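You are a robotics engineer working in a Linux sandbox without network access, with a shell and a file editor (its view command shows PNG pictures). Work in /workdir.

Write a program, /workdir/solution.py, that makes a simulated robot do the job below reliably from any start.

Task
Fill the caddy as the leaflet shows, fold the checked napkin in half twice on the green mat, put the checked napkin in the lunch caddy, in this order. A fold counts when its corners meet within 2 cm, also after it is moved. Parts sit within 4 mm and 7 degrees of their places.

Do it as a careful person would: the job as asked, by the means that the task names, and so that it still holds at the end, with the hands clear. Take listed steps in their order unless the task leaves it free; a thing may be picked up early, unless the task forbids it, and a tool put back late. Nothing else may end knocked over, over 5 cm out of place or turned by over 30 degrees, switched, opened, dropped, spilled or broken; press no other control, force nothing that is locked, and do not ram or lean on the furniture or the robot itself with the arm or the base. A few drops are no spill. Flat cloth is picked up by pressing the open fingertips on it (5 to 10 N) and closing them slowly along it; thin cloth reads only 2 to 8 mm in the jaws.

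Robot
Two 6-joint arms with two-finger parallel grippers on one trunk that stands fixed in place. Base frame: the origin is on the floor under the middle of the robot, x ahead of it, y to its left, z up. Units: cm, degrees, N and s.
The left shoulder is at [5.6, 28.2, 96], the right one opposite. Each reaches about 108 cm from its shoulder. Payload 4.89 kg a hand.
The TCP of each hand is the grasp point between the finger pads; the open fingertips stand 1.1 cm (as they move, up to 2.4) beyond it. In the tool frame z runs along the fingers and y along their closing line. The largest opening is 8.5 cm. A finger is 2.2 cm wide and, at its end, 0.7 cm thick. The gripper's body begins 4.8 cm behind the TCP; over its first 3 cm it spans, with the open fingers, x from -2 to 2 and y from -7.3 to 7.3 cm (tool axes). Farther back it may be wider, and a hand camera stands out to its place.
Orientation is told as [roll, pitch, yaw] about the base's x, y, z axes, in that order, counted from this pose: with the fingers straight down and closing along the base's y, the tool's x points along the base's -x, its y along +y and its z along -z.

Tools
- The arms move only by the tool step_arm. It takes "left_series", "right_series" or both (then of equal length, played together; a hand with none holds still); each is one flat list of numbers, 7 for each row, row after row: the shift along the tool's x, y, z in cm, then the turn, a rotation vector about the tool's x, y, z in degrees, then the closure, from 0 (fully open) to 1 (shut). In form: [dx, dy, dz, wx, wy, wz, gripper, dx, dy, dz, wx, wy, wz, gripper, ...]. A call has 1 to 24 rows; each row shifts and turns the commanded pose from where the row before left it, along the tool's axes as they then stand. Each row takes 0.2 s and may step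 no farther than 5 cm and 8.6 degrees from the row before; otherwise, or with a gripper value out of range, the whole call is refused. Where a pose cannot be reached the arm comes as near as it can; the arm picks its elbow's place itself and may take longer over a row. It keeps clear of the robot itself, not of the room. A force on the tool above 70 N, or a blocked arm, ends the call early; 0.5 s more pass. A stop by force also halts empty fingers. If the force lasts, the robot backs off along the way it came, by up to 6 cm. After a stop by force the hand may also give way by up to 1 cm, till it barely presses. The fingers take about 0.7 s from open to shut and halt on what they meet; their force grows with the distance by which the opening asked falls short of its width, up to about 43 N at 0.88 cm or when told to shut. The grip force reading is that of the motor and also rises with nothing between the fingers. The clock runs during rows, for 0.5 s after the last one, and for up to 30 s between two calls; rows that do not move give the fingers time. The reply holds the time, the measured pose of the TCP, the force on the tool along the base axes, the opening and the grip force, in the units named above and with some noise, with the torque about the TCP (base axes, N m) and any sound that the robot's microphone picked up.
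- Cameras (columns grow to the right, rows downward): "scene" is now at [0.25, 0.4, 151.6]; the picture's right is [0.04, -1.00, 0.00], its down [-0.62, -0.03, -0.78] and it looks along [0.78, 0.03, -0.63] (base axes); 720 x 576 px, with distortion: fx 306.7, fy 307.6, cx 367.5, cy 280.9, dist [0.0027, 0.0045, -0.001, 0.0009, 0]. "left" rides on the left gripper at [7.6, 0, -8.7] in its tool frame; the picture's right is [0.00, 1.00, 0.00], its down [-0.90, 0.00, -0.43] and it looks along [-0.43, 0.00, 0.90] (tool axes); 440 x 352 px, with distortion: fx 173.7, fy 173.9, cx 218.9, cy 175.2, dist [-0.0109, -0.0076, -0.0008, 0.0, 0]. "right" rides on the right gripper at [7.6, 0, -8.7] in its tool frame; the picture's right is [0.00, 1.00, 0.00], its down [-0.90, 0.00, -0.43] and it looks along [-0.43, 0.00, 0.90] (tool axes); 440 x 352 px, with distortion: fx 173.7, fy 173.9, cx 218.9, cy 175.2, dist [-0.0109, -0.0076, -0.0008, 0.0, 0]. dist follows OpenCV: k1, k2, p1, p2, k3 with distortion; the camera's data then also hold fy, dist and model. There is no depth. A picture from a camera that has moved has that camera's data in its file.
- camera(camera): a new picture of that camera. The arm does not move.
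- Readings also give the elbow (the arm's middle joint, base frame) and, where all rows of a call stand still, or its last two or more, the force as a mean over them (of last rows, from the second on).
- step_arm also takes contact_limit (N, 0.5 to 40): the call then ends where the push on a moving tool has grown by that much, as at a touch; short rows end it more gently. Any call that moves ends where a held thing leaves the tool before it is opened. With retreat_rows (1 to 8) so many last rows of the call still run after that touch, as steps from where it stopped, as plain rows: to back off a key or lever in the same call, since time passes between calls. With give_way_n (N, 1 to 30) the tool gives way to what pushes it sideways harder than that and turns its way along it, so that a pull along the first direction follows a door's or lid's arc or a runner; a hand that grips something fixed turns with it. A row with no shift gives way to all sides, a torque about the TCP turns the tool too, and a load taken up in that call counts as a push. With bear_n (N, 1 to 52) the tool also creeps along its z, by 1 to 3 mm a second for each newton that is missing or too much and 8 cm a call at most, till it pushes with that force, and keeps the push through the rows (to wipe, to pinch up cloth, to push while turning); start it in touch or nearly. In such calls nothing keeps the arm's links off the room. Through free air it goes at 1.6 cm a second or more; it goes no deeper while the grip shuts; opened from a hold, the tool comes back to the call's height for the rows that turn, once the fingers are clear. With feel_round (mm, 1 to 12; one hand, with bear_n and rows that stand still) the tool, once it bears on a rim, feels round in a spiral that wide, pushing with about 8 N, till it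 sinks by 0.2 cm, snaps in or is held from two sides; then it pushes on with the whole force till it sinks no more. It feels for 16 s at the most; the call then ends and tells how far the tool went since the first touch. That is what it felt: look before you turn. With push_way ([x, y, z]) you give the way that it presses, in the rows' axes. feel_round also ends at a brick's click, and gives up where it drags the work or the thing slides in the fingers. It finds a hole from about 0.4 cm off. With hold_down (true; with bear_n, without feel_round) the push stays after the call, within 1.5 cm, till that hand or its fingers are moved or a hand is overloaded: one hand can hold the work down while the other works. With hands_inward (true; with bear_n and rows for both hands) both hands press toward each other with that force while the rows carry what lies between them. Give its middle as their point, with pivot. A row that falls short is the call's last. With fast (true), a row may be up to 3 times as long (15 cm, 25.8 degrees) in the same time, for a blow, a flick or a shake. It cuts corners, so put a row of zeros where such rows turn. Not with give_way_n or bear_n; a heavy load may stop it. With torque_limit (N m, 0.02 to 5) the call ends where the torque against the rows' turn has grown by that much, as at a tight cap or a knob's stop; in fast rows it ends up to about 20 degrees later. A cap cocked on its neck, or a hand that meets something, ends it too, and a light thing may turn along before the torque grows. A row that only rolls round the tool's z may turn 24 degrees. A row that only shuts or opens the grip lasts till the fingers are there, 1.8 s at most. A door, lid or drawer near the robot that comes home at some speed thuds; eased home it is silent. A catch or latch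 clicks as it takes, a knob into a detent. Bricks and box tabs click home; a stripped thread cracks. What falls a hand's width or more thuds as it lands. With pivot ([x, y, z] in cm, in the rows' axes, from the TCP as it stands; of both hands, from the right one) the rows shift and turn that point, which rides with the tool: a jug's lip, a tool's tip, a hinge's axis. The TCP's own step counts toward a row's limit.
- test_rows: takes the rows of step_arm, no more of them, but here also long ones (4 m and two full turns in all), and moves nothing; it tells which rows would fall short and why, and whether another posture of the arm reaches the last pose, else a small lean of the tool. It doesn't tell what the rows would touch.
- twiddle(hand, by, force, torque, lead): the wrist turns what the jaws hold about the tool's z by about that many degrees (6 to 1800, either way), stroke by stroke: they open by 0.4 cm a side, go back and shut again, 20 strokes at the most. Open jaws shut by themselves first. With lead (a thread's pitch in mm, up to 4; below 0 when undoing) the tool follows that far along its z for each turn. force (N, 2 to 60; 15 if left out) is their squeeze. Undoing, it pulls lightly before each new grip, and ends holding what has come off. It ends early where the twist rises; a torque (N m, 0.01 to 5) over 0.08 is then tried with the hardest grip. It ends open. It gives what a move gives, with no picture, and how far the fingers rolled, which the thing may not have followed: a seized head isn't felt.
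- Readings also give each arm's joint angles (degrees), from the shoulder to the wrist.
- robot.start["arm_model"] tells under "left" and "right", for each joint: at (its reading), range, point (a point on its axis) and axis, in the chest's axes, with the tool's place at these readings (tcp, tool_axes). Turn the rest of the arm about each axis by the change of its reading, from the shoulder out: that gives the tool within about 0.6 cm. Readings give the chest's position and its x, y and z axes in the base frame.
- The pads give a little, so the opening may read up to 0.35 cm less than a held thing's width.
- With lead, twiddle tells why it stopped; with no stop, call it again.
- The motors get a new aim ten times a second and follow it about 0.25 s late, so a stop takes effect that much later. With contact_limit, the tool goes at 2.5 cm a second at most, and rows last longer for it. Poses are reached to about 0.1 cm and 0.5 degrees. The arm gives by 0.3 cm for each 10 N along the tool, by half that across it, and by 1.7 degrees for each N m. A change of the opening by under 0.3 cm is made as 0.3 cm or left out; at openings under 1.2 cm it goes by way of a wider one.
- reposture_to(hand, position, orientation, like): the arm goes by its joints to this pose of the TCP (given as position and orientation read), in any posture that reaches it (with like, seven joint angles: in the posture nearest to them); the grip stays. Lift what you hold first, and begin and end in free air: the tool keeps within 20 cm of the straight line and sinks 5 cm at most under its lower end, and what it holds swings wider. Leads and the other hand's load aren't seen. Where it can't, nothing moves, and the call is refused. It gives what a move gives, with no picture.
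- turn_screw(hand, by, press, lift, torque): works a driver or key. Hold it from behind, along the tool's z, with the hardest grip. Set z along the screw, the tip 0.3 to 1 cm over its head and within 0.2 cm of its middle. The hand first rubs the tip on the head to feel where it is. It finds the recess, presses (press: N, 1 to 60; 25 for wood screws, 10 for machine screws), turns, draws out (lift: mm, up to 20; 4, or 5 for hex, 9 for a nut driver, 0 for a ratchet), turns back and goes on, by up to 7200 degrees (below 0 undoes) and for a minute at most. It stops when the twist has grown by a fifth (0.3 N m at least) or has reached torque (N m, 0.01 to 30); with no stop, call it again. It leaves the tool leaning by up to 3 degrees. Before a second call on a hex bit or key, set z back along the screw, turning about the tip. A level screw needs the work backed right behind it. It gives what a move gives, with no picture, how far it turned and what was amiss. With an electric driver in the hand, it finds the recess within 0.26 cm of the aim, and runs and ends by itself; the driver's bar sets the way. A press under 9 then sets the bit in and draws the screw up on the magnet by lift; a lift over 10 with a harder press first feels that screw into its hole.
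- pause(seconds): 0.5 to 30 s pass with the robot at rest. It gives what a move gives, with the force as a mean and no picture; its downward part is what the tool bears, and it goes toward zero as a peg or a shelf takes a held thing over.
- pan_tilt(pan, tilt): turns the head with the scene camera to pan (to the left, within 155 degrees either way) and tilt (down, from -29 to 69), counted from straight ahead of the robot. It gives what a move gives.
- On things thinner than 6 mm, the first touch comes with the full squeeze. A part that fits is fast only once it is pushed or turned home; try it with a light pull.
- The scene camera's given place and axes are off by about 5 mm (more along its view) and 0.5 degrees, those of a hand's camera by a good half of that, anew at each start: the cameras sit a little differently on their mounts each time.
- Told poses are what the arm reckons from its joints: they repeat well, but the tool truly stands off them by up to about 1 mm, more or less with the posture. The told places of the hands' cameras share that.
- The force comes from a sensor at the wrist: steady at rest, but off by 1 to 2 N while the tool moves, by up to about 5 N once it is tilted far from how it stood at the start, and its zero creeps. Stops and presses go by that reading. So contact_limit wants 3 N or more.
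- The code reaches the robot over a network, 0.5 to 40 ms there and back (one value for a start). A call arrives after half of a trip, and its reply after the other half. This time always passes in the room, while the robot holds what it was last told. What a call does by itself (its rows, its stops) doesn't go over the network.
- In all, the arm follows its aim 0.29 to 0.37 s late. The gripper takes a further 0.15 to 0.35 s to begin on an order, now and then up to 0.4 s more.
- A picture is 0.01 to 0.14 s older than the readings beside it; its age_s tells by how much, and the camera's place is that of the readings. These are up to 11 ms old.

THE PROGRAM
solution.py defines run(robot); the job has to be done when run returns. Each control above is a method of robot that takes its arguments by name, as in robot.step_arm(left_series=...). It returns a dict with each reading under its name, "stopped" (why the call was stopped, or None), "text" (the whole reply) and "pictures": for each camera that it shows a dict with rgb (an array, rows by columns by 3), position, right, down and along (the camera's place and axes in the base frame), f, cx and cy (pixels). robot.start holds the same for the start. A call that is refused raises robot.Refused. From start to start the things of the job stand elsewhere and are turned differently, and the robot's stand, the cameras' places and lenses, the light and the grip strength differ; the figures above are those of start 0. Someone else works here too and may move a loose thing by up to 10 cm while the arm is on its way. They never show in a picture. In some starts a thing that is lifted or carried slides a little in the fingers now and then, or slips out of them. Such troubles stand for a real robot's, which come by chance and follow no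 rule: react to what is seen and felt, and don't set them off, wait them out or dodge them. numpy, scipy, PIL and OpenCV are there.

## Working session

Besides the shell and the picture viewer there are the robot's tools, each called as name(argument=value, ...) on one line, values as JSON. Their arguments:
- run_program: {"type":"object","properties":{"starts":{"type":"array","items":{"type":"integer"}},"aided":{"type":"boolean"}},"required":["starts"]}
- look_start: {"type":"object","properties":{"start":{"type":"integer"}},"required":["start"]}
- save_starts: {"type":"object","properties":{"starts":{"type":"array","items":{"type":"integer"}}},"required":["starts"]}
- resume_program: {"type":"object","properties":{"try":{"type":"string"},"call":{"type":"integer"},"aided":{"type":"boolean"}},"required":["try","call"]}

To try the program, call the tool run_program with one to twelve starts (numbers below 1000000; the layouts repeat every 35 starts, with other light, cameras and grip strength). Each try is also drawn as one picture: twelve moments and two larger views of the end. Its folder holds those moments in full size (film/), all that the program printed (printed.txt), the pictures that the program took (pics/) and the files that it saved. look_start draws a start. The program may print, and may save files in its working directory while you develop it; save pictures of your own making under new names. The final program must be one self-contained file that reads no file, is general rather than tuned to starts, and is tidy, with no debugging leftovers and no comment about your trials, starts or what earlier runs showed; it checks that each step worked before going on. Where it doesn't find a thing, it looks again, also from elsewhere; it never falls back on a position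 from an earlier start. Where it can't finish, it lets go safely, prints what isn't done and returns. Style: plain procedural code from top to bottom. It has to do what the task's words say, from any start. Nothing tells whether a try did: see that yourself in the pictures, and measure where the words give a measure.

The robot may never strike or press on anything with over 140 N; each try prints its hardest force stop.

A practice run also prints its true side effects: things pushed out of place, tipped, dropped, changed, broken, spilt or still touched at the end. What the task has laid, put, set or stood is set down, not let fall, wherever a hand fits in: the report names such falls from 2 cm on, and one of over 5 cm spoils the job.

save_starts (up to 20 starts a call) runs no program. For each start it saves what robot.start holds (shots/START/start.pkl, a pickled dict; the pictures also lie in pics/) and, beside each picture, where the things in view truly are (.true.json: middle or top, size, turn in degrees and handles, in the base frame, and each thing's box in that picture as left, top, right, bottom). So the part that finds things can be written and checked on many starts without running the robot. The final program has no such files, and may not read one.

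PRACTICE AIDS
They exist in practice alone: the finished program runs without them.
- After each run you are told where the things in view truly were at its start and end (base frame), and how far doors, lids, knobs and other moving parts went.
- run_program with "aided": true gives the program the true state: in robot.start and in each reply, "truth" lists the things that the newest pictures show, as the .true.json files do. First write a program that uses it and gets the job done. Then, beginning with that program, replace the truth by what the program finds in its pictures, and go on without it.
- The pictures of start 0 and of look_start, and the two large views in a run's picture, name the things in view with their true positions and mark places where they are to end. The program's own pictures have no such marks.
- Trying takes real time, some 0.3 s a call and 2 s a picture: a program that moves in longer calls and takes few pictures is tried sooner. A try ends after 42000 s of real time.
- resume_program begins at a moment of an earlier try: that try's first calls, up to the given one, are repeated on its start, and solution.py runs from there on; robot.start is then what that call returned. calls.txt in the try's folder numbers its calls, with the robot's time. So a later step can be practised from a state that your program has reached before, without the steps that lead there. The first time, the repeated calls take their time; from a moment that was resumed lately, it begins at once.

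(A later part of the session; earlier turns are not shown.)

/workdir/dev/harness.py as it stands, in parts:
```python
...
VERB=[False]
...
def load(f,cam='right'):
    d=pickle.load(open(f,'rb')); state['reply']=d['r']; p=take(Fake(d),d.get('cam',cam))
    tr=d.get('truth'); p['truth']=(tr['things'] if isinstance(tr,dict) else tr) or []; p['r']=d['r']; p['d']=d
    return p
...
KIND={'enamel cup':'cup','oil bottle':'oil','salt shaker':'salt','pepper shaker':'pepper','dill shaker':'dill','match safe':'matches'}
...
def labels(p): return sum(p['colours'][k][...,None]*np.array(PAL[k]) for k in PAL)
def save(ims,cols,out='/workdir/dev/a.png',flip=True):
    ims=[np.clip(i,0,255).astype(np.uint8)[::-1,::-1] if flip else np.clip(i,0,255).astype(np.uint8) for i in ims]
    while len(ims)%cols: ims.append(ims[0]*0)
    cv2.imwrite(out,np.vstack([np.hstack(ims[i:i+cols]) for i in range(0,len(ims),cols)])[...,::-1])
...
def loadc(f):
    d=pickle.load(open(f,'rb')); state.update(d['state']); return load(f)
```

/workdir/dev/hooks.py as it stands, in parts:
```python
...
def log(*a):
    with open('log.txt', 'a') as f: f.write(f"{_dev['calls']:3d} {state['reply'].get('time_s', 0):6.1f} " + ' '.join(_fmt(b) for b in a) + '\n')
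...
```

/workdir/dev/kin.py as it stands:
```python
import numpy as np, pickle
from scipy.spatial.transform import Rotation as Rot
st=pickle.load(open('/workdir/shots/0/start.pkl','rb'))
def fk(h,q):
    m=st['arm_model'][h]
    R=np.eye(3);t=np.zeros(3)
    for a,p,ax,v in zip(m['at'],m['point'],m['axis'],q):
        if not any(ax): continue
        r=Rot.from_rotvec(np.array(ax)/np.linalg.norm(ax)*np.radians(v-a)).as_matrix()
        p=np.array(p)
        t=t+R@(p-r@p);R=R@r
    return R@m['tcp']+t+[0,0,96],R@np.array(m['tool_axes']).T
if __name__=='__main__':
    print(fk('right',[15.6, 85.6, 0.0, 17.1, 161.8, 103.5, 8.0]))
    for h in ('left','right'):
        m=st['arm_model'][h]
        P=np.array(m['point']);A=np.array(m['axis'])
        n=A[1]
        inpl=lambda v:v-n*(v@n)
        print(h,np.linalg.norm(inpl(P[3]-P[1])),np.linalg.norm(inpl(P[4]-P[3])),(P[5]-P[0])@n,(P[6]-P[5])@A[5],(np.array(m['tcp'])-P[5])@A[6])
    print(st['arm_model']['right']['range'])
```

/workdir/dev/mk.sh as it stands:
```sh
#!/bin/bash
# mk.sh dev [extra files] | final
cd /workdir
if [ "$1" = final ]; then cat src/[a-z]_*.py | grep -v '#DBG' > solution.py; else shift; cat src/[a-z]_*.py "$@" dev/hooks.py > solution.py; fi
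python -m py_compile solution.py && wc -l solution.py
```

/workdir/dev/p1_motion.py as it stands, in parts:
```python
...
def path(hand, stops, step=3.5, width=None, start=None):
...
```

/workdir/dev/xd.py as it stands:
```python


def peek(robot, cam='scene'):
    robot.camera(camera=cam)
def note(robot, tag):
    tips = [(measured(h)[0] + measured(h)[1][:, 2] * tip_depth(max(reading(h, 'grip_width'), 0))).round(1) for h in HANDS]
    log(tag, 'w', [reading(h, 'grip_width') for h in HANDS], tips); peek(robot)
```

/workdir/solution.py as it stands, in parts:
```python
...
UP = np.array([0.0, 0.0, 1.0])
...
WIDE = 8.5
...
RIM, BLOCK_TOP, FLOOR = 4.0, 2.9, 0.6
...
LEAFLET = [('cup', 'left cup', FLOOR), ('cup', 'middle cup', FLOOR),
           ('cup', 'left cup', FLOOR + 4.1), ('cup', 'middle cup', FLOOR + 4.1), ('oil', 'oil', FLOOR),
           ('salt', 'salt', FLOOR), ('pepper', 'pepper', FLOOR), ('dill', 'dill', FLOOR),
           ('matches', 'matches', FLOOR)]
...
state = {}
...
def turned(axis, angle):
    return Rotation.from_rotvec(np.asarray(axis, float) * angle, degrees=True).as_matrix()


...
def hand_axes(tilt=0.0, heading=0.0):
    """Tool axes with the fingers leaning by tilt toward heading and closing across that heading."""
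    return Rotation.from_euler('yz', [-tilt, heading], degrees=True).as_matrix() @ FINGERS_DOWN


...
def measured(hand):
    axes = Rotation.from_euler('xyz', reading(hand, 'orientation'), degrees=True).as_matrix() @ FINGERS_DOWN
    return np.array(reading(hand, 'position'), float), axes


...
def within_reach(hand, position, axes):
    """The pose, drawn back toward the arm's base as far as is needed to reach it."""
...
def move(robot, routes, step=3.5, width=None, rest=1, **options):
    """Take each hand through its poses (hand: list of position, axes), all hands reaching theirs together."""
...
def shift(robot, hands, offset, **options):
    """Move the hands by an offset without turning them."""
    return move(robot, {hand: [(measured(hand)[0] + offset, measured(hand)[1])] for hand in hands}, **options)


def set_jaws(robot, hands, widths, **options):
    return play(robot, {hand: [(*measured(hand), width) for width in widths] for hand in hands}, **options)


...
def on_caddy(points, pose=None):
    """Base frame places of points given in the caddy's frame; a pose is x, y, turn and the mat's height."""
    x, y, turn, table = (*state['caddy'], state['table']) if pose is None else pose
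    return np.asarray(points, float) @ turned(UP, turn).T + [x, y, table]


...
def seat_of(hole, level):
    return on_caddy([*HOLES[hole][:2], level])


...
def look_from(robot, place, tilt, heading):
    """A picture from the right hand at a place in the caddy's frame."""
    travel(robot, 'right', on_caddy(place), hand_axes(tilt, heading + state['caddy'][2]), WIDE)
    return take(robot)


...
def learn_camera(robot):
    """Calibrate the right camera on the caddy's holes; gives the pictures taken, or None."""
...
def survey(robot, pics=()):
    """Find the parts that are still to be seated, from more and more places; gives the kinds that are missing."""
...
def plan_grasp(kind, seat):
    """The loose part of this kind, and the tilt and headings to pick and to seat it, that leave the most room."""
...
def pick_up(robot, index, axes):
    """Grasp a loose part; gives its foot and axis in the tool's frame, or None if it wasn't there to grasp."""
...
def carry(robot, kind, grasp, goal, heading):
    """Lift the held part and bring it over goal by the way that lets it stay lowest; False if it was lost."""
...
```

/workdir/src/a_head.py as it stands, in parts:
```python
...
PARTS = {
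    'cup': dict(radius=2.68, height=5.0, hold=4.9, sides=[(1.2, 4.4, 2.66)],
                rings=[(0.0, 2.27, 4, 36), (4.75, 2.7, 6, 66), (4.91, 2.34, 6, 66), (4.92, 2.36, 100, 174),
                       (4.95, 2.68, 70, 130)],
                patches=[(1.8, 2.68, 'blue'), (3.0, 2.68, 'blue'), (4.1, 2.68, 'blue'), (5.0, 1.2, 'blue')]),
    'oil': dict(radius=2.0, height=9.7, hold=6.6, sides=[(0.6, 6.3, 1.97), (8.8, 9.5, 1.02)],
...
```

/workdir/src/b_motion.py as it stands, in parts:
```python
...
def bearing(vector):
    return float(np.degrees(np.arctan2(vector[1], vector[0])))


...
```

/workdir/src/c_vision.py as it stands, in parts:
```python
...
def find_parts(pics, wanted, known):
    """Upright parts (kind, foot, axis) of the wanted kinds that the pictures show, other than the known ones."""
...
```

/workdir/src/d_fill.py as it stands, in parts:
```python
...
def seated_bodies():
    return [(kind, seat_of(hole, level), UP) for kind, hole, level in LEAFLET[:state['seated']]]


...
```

View /workdir/runs/027_start313/film.png

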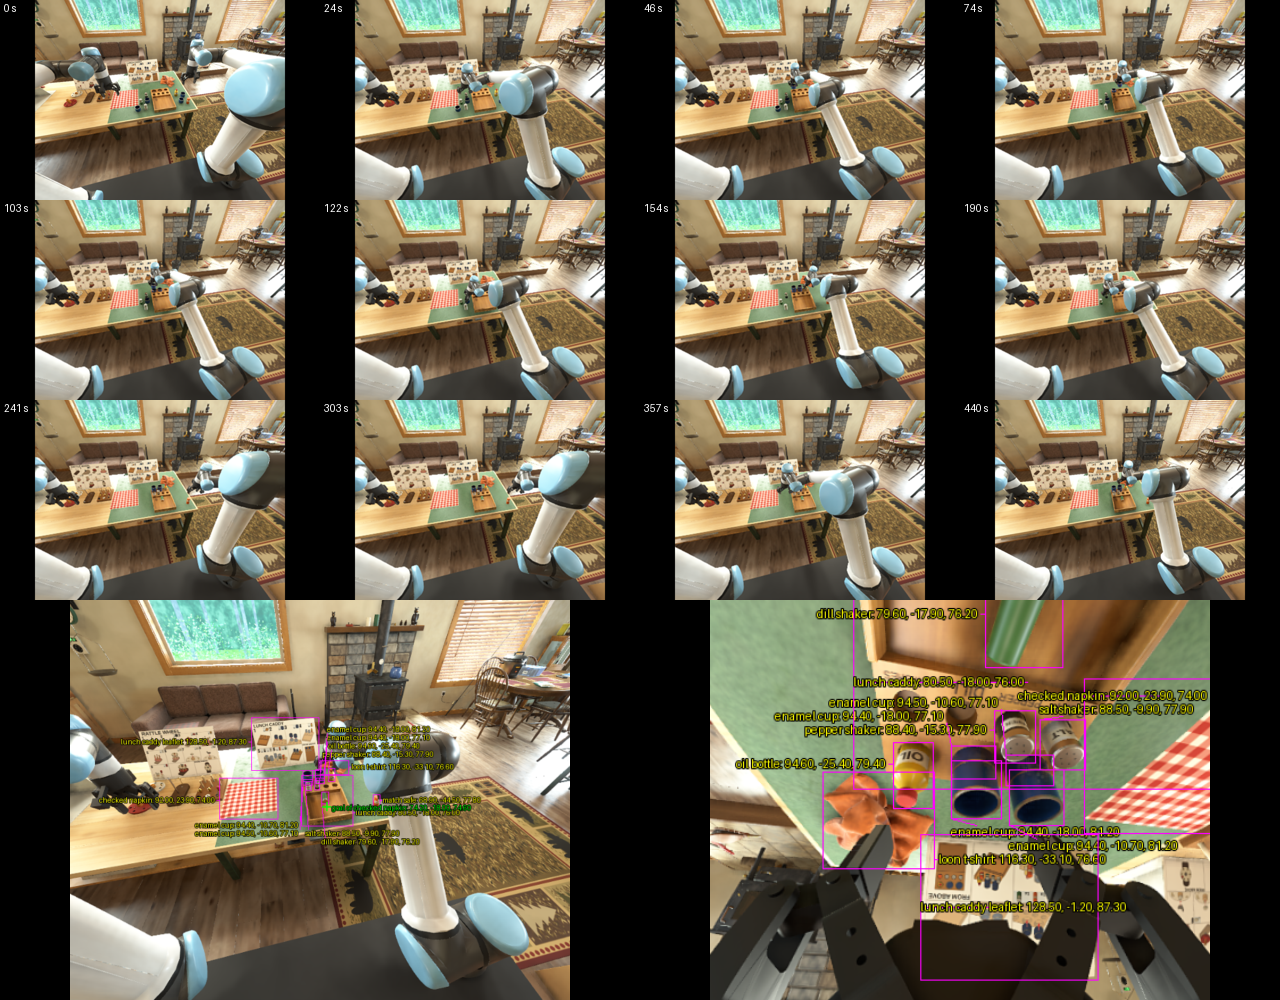

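```bash
cd /workdir && cat dev/harness.py dev/t11.py && python dev/kin.py | tail -8 && python - <<'E'
import pickle
d=pickle.load(open('runs/026_start43/c042.pkl','rb')) if __import__('os').path.exists('runs/026_start43/c042.pkl') else None
import glob
fs=sorted(glob.glob('runs/026_start43/c0[45]*.pkl')); print(fs)
d=pickle.load(open(fs[1],'rb'))
for t in d['truth']:
    if 'cup' in t['name'] and t.get('tilt',0)>5: print(t)
E
python - <<'E'
import cv2,numpy as np
ims=[cv2.imread(f'/workdir/runs/027_start313/pics/{n}_right.png') for n in ('150','152','154','156','158','161')]
cv2.imwrite('/workdir/dev/a.png',np.vstack([np.hstack(ims[:3]),np.hstack(ims[3:])]))
E
```

```text
"""Load the sources with a fake robot that replays saved pictures."""
import pickle,glob,numpy as np,sys,time,cv2
np.set_printoptions(precision=2,suppress=True,linewidth=170)
VERB=[False]
def log(*a):
    if VERB[0]: print(*a)
for f in sorted(glob.glob('/workdir/src/[a-z]_*.py')): exec(compile(open(f).read(),f,'exec'))
class Fake:
    def __init__(s,d): s.d=d
    def camera(s,camera): return {'pictures':{camera:s.d['pic']}}
def load(f,cam='right'):
    d=pickle.load(open(f,'rb')); state['reply']=d['r']; p=take(Fake(d),d.get('cam',cam))
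    tr=d.get('truth'); p['truth']=(tr['things'] if isinstance(tr,dict) else tr) or []; p['r']=d['r']; p['d']=d
    return p
def reset(): state.update(mount=np.zeros(6),table=74.0,caddy=None); state['mat colour']=np.array([120,140,100.],np.float32)
KIND={'enamel cup':'cup','oil bottle':'oil','salt shaker':'salt','pepper shaker':'pepper','dill shaker':'dill','match safe':'matches'}
PAL={'mat':(60,140,60),'blue':(0,0,255),'black':(0,0,0),'green':(0,255,0),'grey':(200,200,200),'yellow':(255,255,0),'orange':(255,128,0),'red':(255,0,0),'wood':(160,120,70)}
def labels(p): return sum(p['colours'][k][...,None]*np.array(PAL[k]) for k in PAL)
def save(ims,cols,out='/workdir/dev/a.png',flip=True):
    ims=[np.clip(i,0,255).astype(np.uint8)[::-1,::-1] if flip else np.clip(i,0,255).astype(np.uint8) for i in ims]
    while len(ims)%cols: ims.append(ims[0]*0)
    cv2.imwrite(out,np.vstack([np.hstack(ims[i:i+cols]) for i in range(0,len(ims),cols)])[...,::-1])
def report_loose(): log('LOOSE',[(k,f[:2].round(2)) for k,f,a in state['loose']])
def truth_parts(p): return [(KIND[t['name']],np.array(t['centre'])-UP*PARTS[KIND[t['name']]]['height']/2) for t in p['truth'] if t['name'] in KIND and 'centre' in t]
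def loadc(f):
    d=pickle.load(open(f,'rb')); state.update(d['state']); return load(f)
exec(open('/workdir/dev/harness.py').read())
ims=[]
for n in sys.argv[3:]:
    d=pickle.load(open(f'{sys.argv[1]}/c{int(n):03d}.pkl','rb')); im=d['pic']['rgb']
    if d['cam']=='scene': im=im[::-1,::-1][112:464,140:580]
    ims.append(im)
save(ims,int(sys.argv[2]))
(array([105.94686578,  -6.05482271,  87.12297628]), array([[-4.99457909e-01,  9.88166698e-04,  8.66337672e-01],
       [ 1.14130600e-03,  9.99999572e-01, -4.82917307e-04],
       [-8.66337824e-01,  7.47627338e-04, -4.99458642e-01]]))
left 42.49641784757643 39.19990549925045 -13.398085000000002 10.00722 -24.20821
right 42.49939589609357 39.194184099079024 13.395741 -10.003783 24.197021000000003
[[-170.0, 170.0], [-95.0, 112.0], [0.0, 0.0], [2.0, 164.0], [-66.0, 273.0], [-170.0, 170.0], [-175.0, 175.0]]
['runs/026_start43/c040.pkl', 'runs/026_start43/c042.pkl', 'runs/026_start43/c044.pkl', 'runs/026_start43/c046.pkl', 'runs/026_start43/c048.pkl', 'runs/026_start43/c050.pkl', 'runs/026_start43/c052.pkl', 'runs/026_start43/c054.pkl', 'runs/026_start43/c056.pkl', 'runs/026_start43/c058.pkl']
{'name': 'enamel cup', 'centre': [74.3, -42.2, 77.1], 'size': [5.4, 5.4, 5.0], 'yaw': 138.0, 'tilt': 62, 'foot_top_z': [72.6, 81.6]}
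```

View /workdir/dev/a.png

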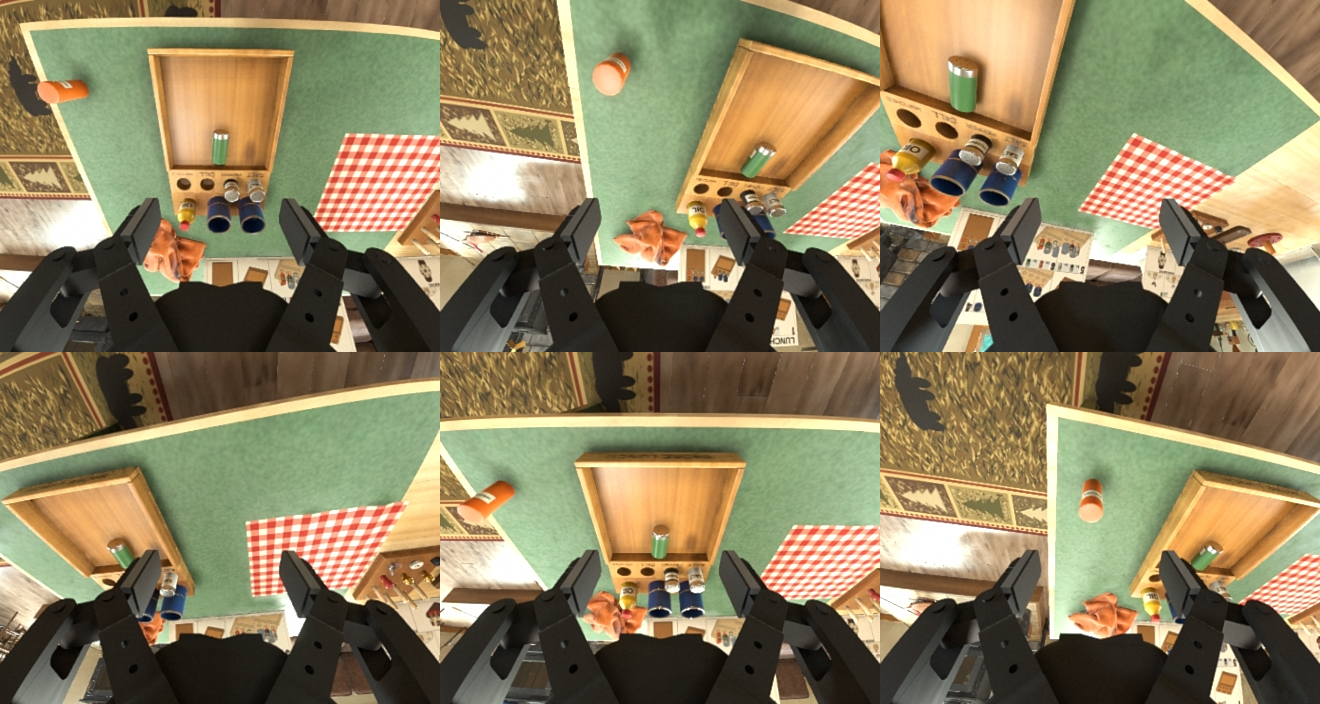

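```bash
cd /workdir && cat > dev/xt.py <<'E'


def topple(robot, count, seed):
    rng = np.random.default_rng(seed)
    order = rng.permutation(len(LEAFLET))[:count]
    for k in order:
        kind, hole, level = LEAFLET[k]
        seat = seat_of(hole, FLOOR)
        keep = state['loose']
        plan = plan_grasp(kind, seat)
        if plan is None: continue
        index, tilt, heading, seat_heading = plan
        start = state['loose'][index][1]
        grasp = pick_up(robot, index, hand_axes(tilt, heading))
        if grasp is None: continue
        share = rng.choice([0.0, 0.0, rng.uniform(0.1, 0.75), rng.uniform(0.1, 0.75), rng.uniform(0.1, 0.75)])
        goal = start + (on_caddy([0, 0, 0]) - start) * share * 1.3
        goal[2] = state['table'] + 4
        if not carry(robot, kind, grasp, goal, heading): continue
        p, A = measured('right')
        ang = rng.uniform(0, 360)
        R = turned(turned(UP, ang)[:, 0], rng.uniform(22, 34))
        move(robot, {'right': [within_reach('right', p, R @ A)]})
        set_jaws(robot, ['right'], [WIDE, WIDE])
        shift(robot, ['right'], UP * 4)
        log('TOPPLED', kind, goal)
        state['loose'] = [b for b in state['loose'] if np.linalg.norm(b[1][:2] - goal[:2]) > 9] + [b for b in state['loose'] if np.linalg.norm(b[1][:2] - goal[:2]) <= 9]


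def seed_of(robot):
    return int(robot.start['pictures']['scene']['rgb'].astype(int).sum() % 100000)
E
cat > dev/xt1.py <<'E'


def do_job(robot):
    move(robot, {'left': [([58, 50, 104], hand_axes())]})
    pics = learn_camera(robot)
    survey(robot, pics)
    topple(robot, 5, seed_of(robot))
    robot.pause(seconds=3)
    log('DATA')
    for view in [((-6, 0, 28), 5, 0), ((-8, -20, 22), 18, 10), ((-8, 18, 22), 22, 25), ((-16, 24, 20), 15, -10), ((-16, 0, 20), 15, 0), ((-16, -26, 20), 15, 10), ((4, -24, 20), 25, 10), ((4, 22, 20), 35, 20)]:
        look_from(robot, *view)
    return None
E
cp solution.py dev/final_027.py; dev/mk.sh dev dev/xd.py dev/xt.py dev/xt1.py
```

```text
1287 solution.py
```

run_program(starts=[400,401,402,403,404,405], aided=true)

```text
start 400: the program ran to its end; ended at 143 s after 81 calls; force stops 0; side effects: lc cup3 on the floor; picture: runs/028_start400/film.png
truly, at the start (base frame, cm): salt shaker middle [70.2, 4.3, 77.3], turned -80.0 degrees; pepper shaker middle [88.2, 2.9, 77.3], turned -86.0 degrees; dill shaker middle [79.2, 11.2, 77.3], turned -102.0 degrees; match safe middle [72.4, -39.8, 77.8], turned -88.0 degrees; oil bottle middle [79.4, -31.8, 78.8], turned -82.0 degrees; enamel cup middle [68.0, 13.0, 76.5], turned -86.0 degrees; enamel cup middle [81.7, 3.2, 76.5], turned -100.0 degrees; enamel cup middle [67.3, -31.7, 76.5], turned -92.0 degrees; enamel cup middle [80.0, -38.9, 76.5], turned -88.0 degrees; checked napkin middle [92.0, 28.9, 74.0], its own corners [[77.0, 43.8, 74.2], [77.0, 14.0, 74.0], [107.0, 13.9, 74.0], [107.0, 44.0, 74.0]], 100% lying open; green mat top [102.5, -1.5, 74.0], turned -90.0 degrees; lunch caddy top [74.2, -13.0, 74.6], turned -90.0 degrees; lunch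 caddy middle [80.5, -13.0, 76.0], turned -90.0 degrees
truly, at the end (base frame, cm): salt shaker middle [70.5, 3.0, 77.4], turned -85.0 degrees; pepper shaker middle [88.2, 3.0, 77.4], turned -91.0 degrees; dill shaker middle [79.2, 11.2, 77.3], turned -102.0 degrees; match safe middle [72.4, -39.8, 77.8], turned -88.0 degrees; oil bottle middle [79.4, -31.8, 78.8], turned -82.0 degrees; enamel cup middle [68.5, 15.8, 76.5], turned -93.0 degrees; enamel cup middle [83.0, 3.4, 76.5], turned -105.0 degrees; enamel cup middle [50.3, -27.8, 3.2], turned -47.0 degrees; enamel cup middle [80.5, -39.4, 76.5], turned -86.0 degrees; checked napkin middle [92.0, 28.9, 74.0], its own corners [[77.0, 43.8, 74.2], [77.0, 14.0, 74.0], [107.0, 13.9, 74.0], [107.0, 44.0, 74.0]], 100% lying open; green mat top [102.5, -1.5, 74.0], turned -90.0 degrees; lunch caddy top [74.2, -13.0, 74.6], turned -90.0 degrees; lunch caddy middle [80.5, -13.0, 76.0], turned -90.0 degrees; wing nut middle [94.0, 47.0, 76.9], turned -10.0 degrees; crank handle middle [99.0, 46.9, 77.5], turned 180.0 degrees
Done.

start 401: the program ran to its end; ended at 144 s after 84 calls; force stops 0; side effects: none; picture: runs/028_start401/film.png
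truly, at the start (base frame, cm): salt shaker middle [70.7, 6.2, 77.3], turned -82.0 degrees; pepper shaker middle [87.1, 3.3, 77.3], turned -82.0 degrees; dill shaker middle [79.9, 10.9, 77.3], turned -80.0 degrees; match safe middle [70.5, -39.0, 77.8], turned -79.0 degrees; oil bottle middle [82.1, -32.3, 78.8], turned -64.0 degrees; enamel cup middle [72.0, 12.9, 76.5], turned -90.0 degrees; enamel cup middle [80.1, 3.9, 76.5], turned -97.0 degrees; enamel cup middle [70.4, -32.2, 76.5], turned -97.0 degrees; enamel cup middle [81.5, -39.6, 76.5], turned -102.0 degrees; checked napkin middle [92.0, 28.9, 74.0], its own corners [[77.0, 43.8, 74.2], [77.0, 14.0, 74.0], [107.0, 13.9, 74.0], [107.0, 44.0, 74.0]], 100% lying open; green mat top [102.5, -1.5, 74.0], turned -90.0 degrees; lunch caddy top [74.2, -13.0, 74.6], turned -90.0 degrees; lunch caddy middle [80.5, -13.0, 76.0], turned -90.0 degrees
truly, at the end (base frame, cm): salt shaker middle [64.9, 3.4, 75.6], turned -18.0 degrees; pepper shaker middle [84.8, 1.3, 75.6], turned -59.0 degrees; dill shaker middle [87.6, 10.2, 75.6], turned 97.0 degrees; match safe middle [70.5, -39.0, 77.8], turned -79.0 degrees; oil bottle middle [89.3, -39.0, 76.0], turned 70.0 degrees; enamel cup middle [79.0, -10.8, 77.1], turned -92.0 degrees; enamel cup middle [79.9, 4.4, 76.5], turned -97.0 degrees; enamel cup middle [70.4, -32.2, 76.5], turned -97.0 degrees; enamel cup middle [81.4, -39.6, 76.5], turned -102.0 degrees; checked napkin middle [92.0, 28.9, 74.0], its own corners [[77.0, 43.8, 74.2], [77.0, 14.0, 74.0], [107.0, 13.9, 74.0], [107.0, 44.0, 74.0]], 100% lying open; green mat top [102.5, -1.5, 74.0], turned -90.0 degrees; lunch caddy top [74.2, -13.0, 74.6], turned -90.0 degrees; lunch caddy middle [80.5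, -13.0, 76.0], turned -90.0 degrees; wing nut middle [94.0, 47.0, 76.9], turned -10.0 degrees; crank handle middle [99.0, 46.9, 77.5], turned 180.0 degrees
Done.

start 402: the program ran to its end; ended at 133 s after 75 calls; force stops 0; side effects: none; picture: runs/028_start402/film.png
truly, at the start (base frame, cm): salt shaker middle [68.6, 5.3, 77.3], turned -114.0 degrees; pepper shaker middle [86.5, 5.6, 77.3], turned -57.0 degrees; dill shaker middle [79.2, 10.6, 77.3], turned -84.0 degrees; match safe middle [68.6, -38.0, 77.8], turned -109.0 degrees; oil bottle middle [81.3, -28.5, 78.8], turned -98.0 degrees; enamel cup middle [71.2, 13.7, 76.5], turned -104.0 degrees; enamel cup middle [78.6, 3.7, 76.5], turned -78.0 degrees; enamel cup middle [73.2, -30.9, 76.5], turned -76.0 degrees; enamel cup middle [82.8, -39.0, 76.5], turned -77.0 degrees; checked napkin middle [97.3, 26.6, 74.0], its own corners [[81.3, 40.4, 74.2], [83.4, 10.6, 74.0], [113.4, 12.8, 74.0], [111.2, 42.7, 74.0]], 100% lying open; green mat top [102.5, -1.5, 74.0], turned -90.0 degrees; lunch caddy top [74.2, -13.0, 74.6], turned -90.0 degrees; lunch caddy middle [80.5, -13.0, 76.0], turned -90.0 degrees
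truly, at the end (base frame, cm): salt shaker middle [67.7, -7.3, 76.2], turned -50.0 degrees; pepper shaker middle [86.5, 5.6, 77.3], turned -57.0 degrees; dill shaker middle [84.0, 14.7, 75.6], turned -42.0 degrees; match safe middle [67.7, -18.9, 76.2], turned 8.0 degrees; oil bottle middle [81.3, -28.5, 78.8], turned -98.0 degrees; enamel cup middle [71.2, 13.7, 76.5], turned -104.0 degrees; enamel cup middle [78.6, 3.7, 76.5], turned -78.0 degrees; enamel cup middle [65.4, -33.1, 76.5], turned -78.0 degrees; enamel cup middle [80.7, -35.2, 76.5], turned -80.0 degrees; checked napkin middle [97.3, 26.6, 74.0], its own corners [[81.3, 40.4, 74.2], [83.4, 10.6, 74.0], [113.4, 12.8, 74.0], [111.2, 42.7, 74.0]], 100% lying open; green mat top [102.5, -1.5, 74.0], turned -90.0 degrees; lunch caddy top [74.2, -13.0, 74.6], turned -90.0 degrees; lunch caddy middle [80.5, -13.0, 76.0], turned -90.0 degrees; wing nut middle [94.0, 47.0, 76.9], turned -10.0 degrees; crank handle middle [99.0, 46.9, 77.5], turned 180.0 degrees
Done.

start 403: the program ran to its end; ended at 147 s after 84 calls; force stops 0; side effects: none; picture: runs/028_start403/film.png
truly, at the start (base frame, cm): salt shaker middle [71.9, 12.3, 77.3], turned -94.0 degrees; pepper shaker middle [89.0, 14.5, 77.3], turned -106.0 degrees; dill shaker middle [77.3, 21.7, 77.3], turned -84.0 degrees; match safe middle [72.6, -30.0, 77.8], turned -91.0 degrees; oil bottle middle [78.8, -20.1, 78.8], turned -65.0 degrees; enamel cup middle [68.0, 21.3, 76.5], turned -88.0 degrees; enamel cup middle [79.2, 13.8, 76.5], turned -84.0 degrees; enamel cup middle [71.0, -19.5, 76.5], turned -84.0 degrees; enamel cup middle [80.6, -29.0, 76.5], turned -68.0 degrees; checked napkin middle [92.0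, 38.9, 74.0], its own corners [[77.0, 53.8, 74.2], [77.0, 24.0, 74.0], [107.0, 23.9, 74.0], [107.0, 54.0, 74.0]], 100% lying open; green mat top [102.5, 8.5, 74.0], turned -90.0 degrees; lunch caddy top [74.2, -3.0, 74.6], turned -90.0 degrees; lunch caddy middle [80.5, -3.0, 76.0], turned -90.0 degrees; wing nut middle [94.0, 57.0, 76.9], turned -10.0 degrees; crank handle middle [99.0, 56.9, 77.5], turned 180.0 degrees
truly, at the end (base frame, cm): salt shaker middle [74.9, 15.5, 75.6], turned -19.0 degrees; pepper shaker middle [87.2, 11.4, 75.6], turned -68.0 degrees; dill shaker middle [77.3, 21.7, 77.3], turned -84.0 degrees; oil bottle middle [79.9, -7.9, 76.6], turned 50.0 degrees; enamel cup middle [67.5, 2.9, 77.3], turned 135.0 degrees; enamel cup middle [79.3, 13.9, 76.5], turned -85.0 degrees; checked napkin middle [92.0, 38.9, 74.0], its own corners [[77.0, 53.8, 74.2], [77.0, 24.0, 74.0], [107.0, 23.9, 74.0], [107.0, 54.0, 74.0]], 100% lying open; green mat top [102.5, 8.5, 74.0], turned -90.0 degrees; lunch caddy top [74.2, -3.1, 74.6], turned -90.0 degrees; lunch caddy middle [80.5, -3.0, 76.0], turned -90.0 degrees; wing nut middle [94.0, 57.0, 76.9], turned -10.0 degrees; crank handle middle [99.0, 56.9, 77.5], turned 180.0 degrees; lunch caddy leaflet middle [128.4, 15.5, 87.3], turned -104.0 degrees
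Done.

start 404: the program ran to its end; ended at 142 s after 84 calls; force stops 0; side effects: none; picture: runs/028_start404/film.png
truly, at the start (base frame, cm): salt shaker middle [72.1, 3.1, 77.3], turned -113.0 degrees; pepper shaker middle [90.9, 6.3, 77.3], turned -103.0 degrees; dill shaker middle [79.6, 11.3, 77.3], turned -95.0 degrees; match safe middle [69.0, -37.5, 77.8], turned -89.0 degrees; oil bottle middle [80.7, -31.0, 78.8], turned -86.0 degrees; enamel cup middle [71.4, 11.3, 76.5], turned -104.0 degrees; enamel cup middle [80.2, 3.5, 76.5], turned -83.0 degrees; enamel cup middle [69.5, -30.4, 76.5], turned -91.0 degrees; enamel cup middle [77.3, -39.0, 76.5], turned -95.0 degrees; checked napkin middle [92.0, 28.9, 74.0], its own corners [[77.0, 43.8, 74.2], [77.0, 14.0, 74.0], [107.0, 13.9, 74.0], [107.0, 44.0, 74.0]], 100% lying open; green mat top [102.5, -1.5, 74.0], turned -90.0 degrees; lunch caddy top [74.2, -13.0, 74.6], turned -90.0 degrees; lunch caddy middle [80.5, -13.0, 76.0], turned -90.0 degrees
truly, at the end (base frame, cm): salt shaker middle [70.5, 1.8, 77.4], turned -115.0 degrees; pepper shaker middle [84.2, 1.0, 77.4], turned -97.0 degrees; dill shaker middle [80.3, 7.9, 77.4], turned -94.0 degrees; match safe middle [69.0, -37.5, 77.8], turned -89.0 degrees; oil bottle middle [80.7, -31.0, 78.8], turned -86.0 degrees; enamel cup middle [70.4, 10.7, 76.5], turned -114.0 degrees; enamel cup middle [80.2, 3.5, 76.5], turned -83.0 degrees; enamel cup middle [69.5, -30.4, 76.5], turned -91.0 degrees; enamel cup middle [80.7, -18.4, 77.1], turned -105.0 degrees; checked napkin middle [92.0, 28.9, 74.0], its own corners [[77.0, 43.8, 74.2], [77.0, 14.0, 74.0], [107.0, 13.9, 74.0], [107.0, 44.0, 74.0]], 100%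 lying open; green mat top [102.5, -1.5, 74.0], turned -90.0 degrees; lunch caddy top [74.2, -13.0, 74.6], turned -90.0 degrees; lunch caddy middle [80.5, -13.0, 76.0], turned -90.0 degrees; lunch caddy leaflet middle [121.7, 8.2, 87.3], turned -88.0 degrees; wing nut middle [94.0, 47.0, 76.9], turned -10.0 degrees; crank handle middle [99.0, 46.9, 77.5], turned 180.0 degrees
Done.

start 405: the program ran to its end; ended at 146 s after 84 calls; force stops 0; side effects: none; picture: runs/028_start405/film.png
truly, at the start (base frame, cm): salt shaker middle [69.0, 5.2, 77.3], turned -91.0 degrees; pepper shaker middle [85.0, 4.0, 77.3], turned -82.0 degrees; dill shaker middle [77.3, 10.5, 77.3], turned -68.0 degrees; match safe middle [72.0, -39.0, 77.8], turned -98.0 degrees; oil bottle middle [81.1, -31.1, 78.8], turned -72.0 degrees; enamel cup middle [67.6, 12.9, 76.5], turned -112.0 degrees; enamel cup middle [77.2, 3.6, 76.5], turned -85.0 degrees; enamel cup middle [69.5, -32.6, 76.5], turned -88.0 degrees; enamel cup middle [81.2, -39.6, 76.5], turned -81.0 degrees; checked napkin middle [97.7, 26.5, 74.0], its own corners [[81.9, 40.6, 74.2], [83.5, 10.8, 74.0], [113.5, 12.4, 74.0], [111.9, 42.3, 74.0]], 100% lying open; green mat top [102.5, -1.5, 74.0], turned -90.0 degrees; lunch caddy top [74.2, -13.0, 74.6], turned -90.0 degrees; lunch caddy middle [80.5, -13.0, 76.0], turned -90.0 degrees
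truly, at the end (base frame, cm): salt shaker middle [77.4, -12.9, 77.9], turned -87.0 degrees; pepper shaker middle [76.2, -6.3, 76.2], turned 139.0 degrees; dill shaker middle [69.7, 2.2, 75.6], turned 139.0 degrees; match safe middle [78.5, -36.5, 75.6], turned 121.0 degrees; oil bottle middle [84.0, -30.6, 78.8], turned -73.0 degrees; enamel cup middle [67.6, 12.9, 76.5], turned -112.0 degrees; enamel cup middle [77.2, 3.6, 76.5], turned -85.0 degrees; enamel cup middle [69.5, -32.6, 76.5], turned -88.0 degrees; enamel cup middle [81.3, -39.7, 76.5], turned -83.0 degrees; checked napkin middle [97.7, 26.5, 74.0], its own corners [[81.9, 40.6, 74.2], [83.5, 10.8, 74.0], [113.5, 12.4, 74.0], [111.9, 42.3, 74.0]], 100% lying open; green mat top [102.5, -1.5, 74.0], turned -90.0 degrees; lunch caddy top [74.2, -13.0, 74.6], turned -90.0 degrees; lunch caddy middle [80.5, -13.0, 76.0], turned -90.0 degrees; wing nut middle [94.0, 47.0, 76.9], turned -10.0 degrees; crank handle middle [99.0, 46.9, 77.5], turned 180.0 degrees
Done.
```

```bash
cd /workdir && cat > dev/t17.py <<'E'
exec(open('/workdir/dev/harness.py').read())
import os
def datafiles(run):
    n=[int(l.split()[0]) for l in open(f'{run}/log.txt') if 'DATA' in l][0]
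    return [f for f in sorted(glob.glob(f'{run}/c*.pkl')) if int(os.path.basename(f)[1:4])>n]
if __name__=='__main__':
    ims=[]
    for run in sys.argv[1:]:
        fs=datafiles(run)
        ims+=[pickle.load(open(f,'rb'))['pic']['rgb'] for f in fs[:3]]
    save(ims,3)
E
python dev/t17.py runs/028_start401 runs/028_start402 runs/028_start403 runs/028_start405
```

```text
(no output)
```

View /workdir/dev/a.png

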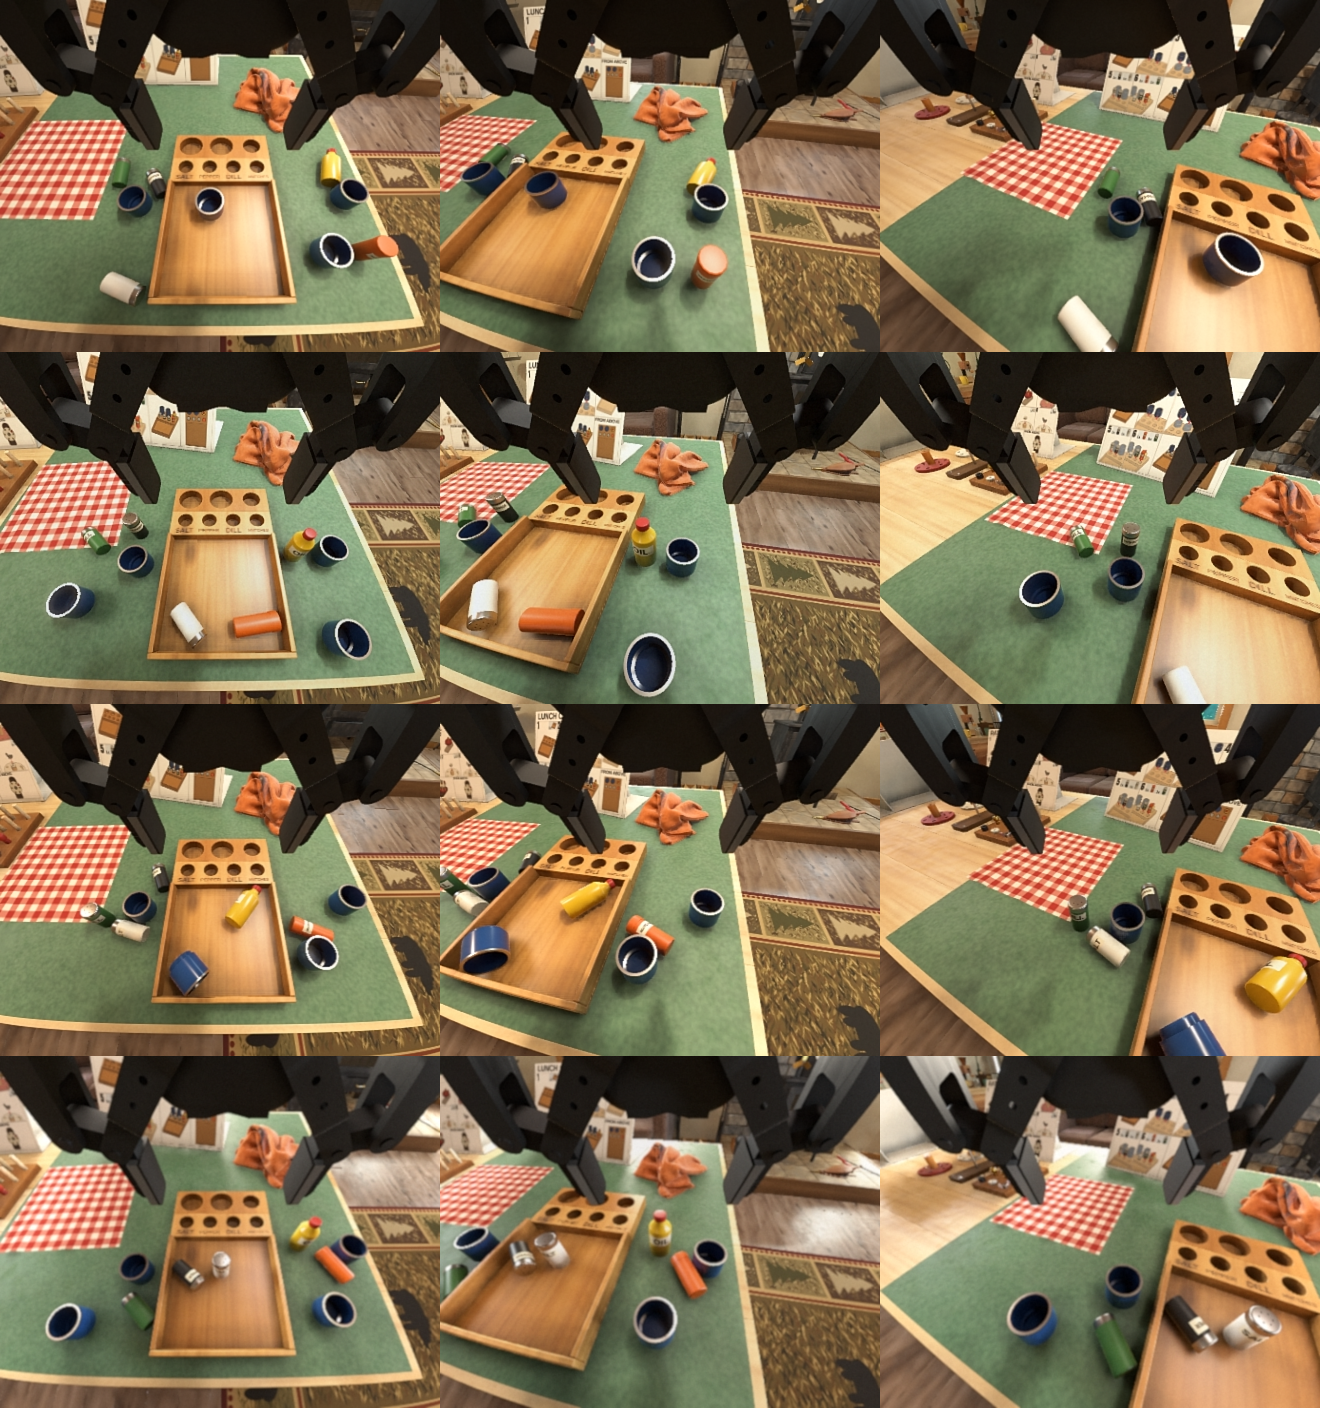

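```bash
cd /workdir && cp -r src dev/src_old2 && cat > dev/t18.py <<'E'
exec(open('/workdir/dev/harness.py').read())
import os
def datafiles(run):
    n=[int(l.split()[0]) for l in open(f'{run}/log.txt') if 'DATA' in l][0]
    return [f for f in sorted(glob.glob(f'{run}/c*.pkl')) if int(os.path.basename(f)[1:4])>n]
def truths(pics):
    out=[]
    for p in pics[::-1]:
        for t in p['truth']:
            if t['name'] in KIND and 'centre' in t and not any(np.linalg.norm(np.subtract(t['centre'],c))<2 and k==KIND[t['name']] for k,c,_ in out):
                out.append((KIND[t['name']],np.array(t['centre']),t['tilt']))
    return out
if __name__=='__main__':
  for run in sys.argv[2:]:
    fs=datafiles(run) if 'start43' not in run or '026' not in run else sorted(glob.glob(run+'/c0[45]*.pkl'))[:8]
    pics=[loadc(f) for f in fs[:int(sys.argv[1])]]
    print('==',run, state['seated'])
    tr=truths(pics)
    wanted=[k for k,_,_ in LEAFLET[state['seated']:]]
    VERB[0]=True
    t=time.time(); found=find_parts(pics,wanted,seated_bodies()); 
    print('time',time.time()-t)
    for k,c,tilt in tr:
        best=min([(np.linalg.norm(f+a*PARTS[k]['height']/2-c),f,a) for n,f,a in found if n==k],key=lambda x:x[0],default=None)
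        if tilt>3 or best is None or best[0]>0.3: print('  true',k,c,tilt,'->',best and (round(best[0],2),round(np.degrees(np.arccos(best[2][2]))),round(bearing(best[2]))))
E
python dev/t18.py 3 runs/028_start40[1235] runs/026_start43 2>&1 | cut -c1-120
```

```text
== runs/028_start401 0
  cand cup [ 81.54 -39.57  74.05] 0.7671146316532982 TAKEN
  cand cup [79.96  4.44 74.05] 0.6572288258554986 TAKEN
  cand matches [ 70.57 -38.95  74.05] 0.6384609980616315 TAKEN
  cand cup [ 70.47 -32.14  74.05] 0.5282557282960402 TAKEN
  cand matches [105.65 -33.35  74.05] 0.19169243661244675 
  cand salt [65.22  4.45 74.05] 0.1860700104208375 
  cand cup [80.43  5.37 74.05] 0.1738047399388564 
  cand matches [95.25 -6.22 76.95] 0.1666255143122222 
  cand cup [80.98  4.43 74.05] 0.15874553436265534 
  cand salt [87.56  3.61 74.05] 0.15365031169409174 
  cand dill [89.34 11.4  74.05] 0.15112255424028465 
time 3.679054021835327
  true salt [64.9  3.4 75.6] 89 -> None
  true pepper [84.8  1.3 75.6] 89 -> None
  true dill [87.6 10.2 75.6] 89 -> None
  true oil [ 89.3 -39.   76. ] 90 -> None
  true cup [ 79.  -10.8  77.1] 0 -> (np.float64(15.28), 0, 0)
== runs/028_start402 0
  cand oil [ 81.35 -28.51  74.03] 0.8337854729869152 TAKEN
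  cand cup [71.32 13.74 74.03] 0.8050224414078315 TAKEN
  cand cup [ 65.5  -33.03  74.03] 0.7165400935827145 TAKEN
  cand cup [ 80.81 -35.11  74.03] 0.6667277482563574 TAKEN
  cand cup [78.7   3.76 74.03] 0.6389432874057712 TAKEN
  cand pepper [86.57  5.59 74.03] 0.521729689091851 TAKEN
  cand dill [82.74 13.33 74.03] 0.28996967191062745 TAKEN
  cand matches [ 68.03 -20.53  74.63] 0.2462538697665882 
  cand matches [107.09 -30.51  74.03] 0.1997157132196299 
  cand matches [95.17 -6.23 76.93] 0.19134882221133467 
  cand cup [79.71  5.85 74.03] 0.172035548211984 
time 3.344141721725464
  true salt [67.7 -7.3 76.2] 89 -> None
  true dill [84.  14.7 75.6] 89 -> (np.float64(2.58), 0, 0)
  true matches [ 67.7 -18.9  76.2] 89 -> None
== runs/028_start403 0
  cand cup [ 80.52 -28.94  73.92] 0.7486840826927473 TAKEN
  cand cup [ 70.11 -19.68  73.92] 0.6303929352641814 TAKEN
  cand cup [79.15 14.07 73.92] 0.5853523182093096 TAKEN
  cand dill [77.12 21.75 73.92] 0.536914407392647 TAKEN
  cand cup [67.06  3.13 74.52] 0.22050557250603492 
  cand oil [77.41 -6.21 74.52] 0.20870984498429462 
  cand salt [74.36 14.19 73.92] 0.19277307455452689 
  cand matches [88.15  5.12 76.82] 0.18764420891360395 
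  cand salt [87.38 11.38 73.92] 0.17059261964991326 
  cand matches [108.14 -18.34  73.92] 0.16469850954320156 
time 3.7309772968292236
  true salt [74.9 15.5 75.6] 89 -> None
  true pepper [87.2 11.4 75.6] 89 -> None
  true matches [ 74.7 -20.4  75.6] 89 -> None
  true oil [79.9 -7.9 76.6] 90 -> None
  true cup [67.5  2.9 77.3] 90 -> (np.float64(16.16), 0, 0)
== runs/028_start405 0
  cand oil [ 84.   -30.67  74.06] 0.7480094919919809 TAKEN
  cand cup [67.57 12.86 74.06] 0.7064544203926401 TAKEN
  cand cup [ 69.42 -32.59  74.06] 0.6687118164732849 TAKEN
  cand cup [77.09  3.58 74.06] 0.6014524168604257 TAKEN
  cand salt [ 77.41 -12.82  74.66] 0.43649769187842585 TAKEN
  cand cup [ 81.24 -39.73  74.06] 0.24424620179950324 
  cand matches [ 76.27 -37.29  74.06] 0.17837469208900553 
  cand matches [108.79 -29.11  74.06] 0.17248629737263416 
time 3.0897772312164307
  true pepper [76.2 -6.3 76.2] 89 -> None
  true dill [69.7  2.2 75.6] 89 -> None
  true matches [ 78.5 -36.5  75.6] 89 -> None
  true cup [ 81.3 -39.7  76.5] 0 -> (np.float64(13.85), 0, 0)
== runs/026_start43 1
  cand oil [ 83.09 -34.13  74.  ] 0.7387381009639571 TAKEN
  cand cup [85.86 -1.78 74.  ] 0.6675043561102105 TAKEN
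  cand salt [73.89 -1.09 74.  ] 0.6089980540496203 TAKEN
  cand dill [86.39  5.6  74.  ] 0.5529024115323309 TAKEN
  cand pepper [92.77 -0.25 74.  ] 0.513048197393487 TAKEN
  cand cup [ 85.3 -41.1  74. ] 0.4728157144773811 TAKEN
  cand matches [ 98.93 -25.42  76.9 ] 0.20270196236299842 
  cand salt [105.99 -51.99  74.  ] 0.20251719076929633 
  cand salt [92.77 -0.25 74.  ] 0.19699151809638155 
  cand cup [ 74.   -41.79  74.  ] 0.17745550587344958 
  cand matches [112.25 -32.62  74.  ] 0.1760646661992719 
  cand cup [86.37 -0.77 74.  ] 0.17538974302049032 
  cand salt [92.06  8.29 74.  ] 0.16603384344740835 
time 3.367671489715576
  true matches [ 78.1 -44.   77.8] 0 -> None
  true cup [ 99.4 -10.8  77.1] 0 -> (np.float64(16.28), 0, 0)
  true cup [ 74.3 -42.2  77.1] 62 -> (np.float64(11.07), 0, 0)
```

```bash
cd /workdir && cat > dev/t19.py <<'E'
__name__='x'
exec(open('/workdir/dev/t18.py').read())
ims=[]
for run,ks in (('runs/028_start401',(0,1,2)),('runs/028_start403',(0,1,2)),('runs/028_start405',(0,1,2))):
    fs=datafiles(run)
    ims+=[labels(loadc(fs[k])) for k in ks]
save(ims,3)
p=loadc(datafiles('runs/028_start401')[1])
rgb=p['rgb'][::-1,::-1]
for (x,y) in [(100,195),(105,200),(110,195),(108,190),(98,190),(100,180),(103,185)]:
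    c=rgb[y,x]; l=np.log((c+6)/(state['mat colour']+6)); print(c, np.array([l[0]-l[1],l[2]-l[1],l.mean()]))
E
python dev/t19.py
```

```text
[81. 53. 38.] [ 0.52  0.02 -0.72]
[59. 47. 50.] [ 0.34  0.36 -0.77]
[56. 51. 65.] [ 0.22  0.53 -0.69]
[148. 112.  86.] [ 0.4   0.06 -0.05]
[12. 21. 41.] [-0.27  0.86 -1.48]
[ 8. 18. 37.] [-0.4   0.89 -1.64]
[ 7. 18. 37.] [-0.48  0.89 -1.66]
```

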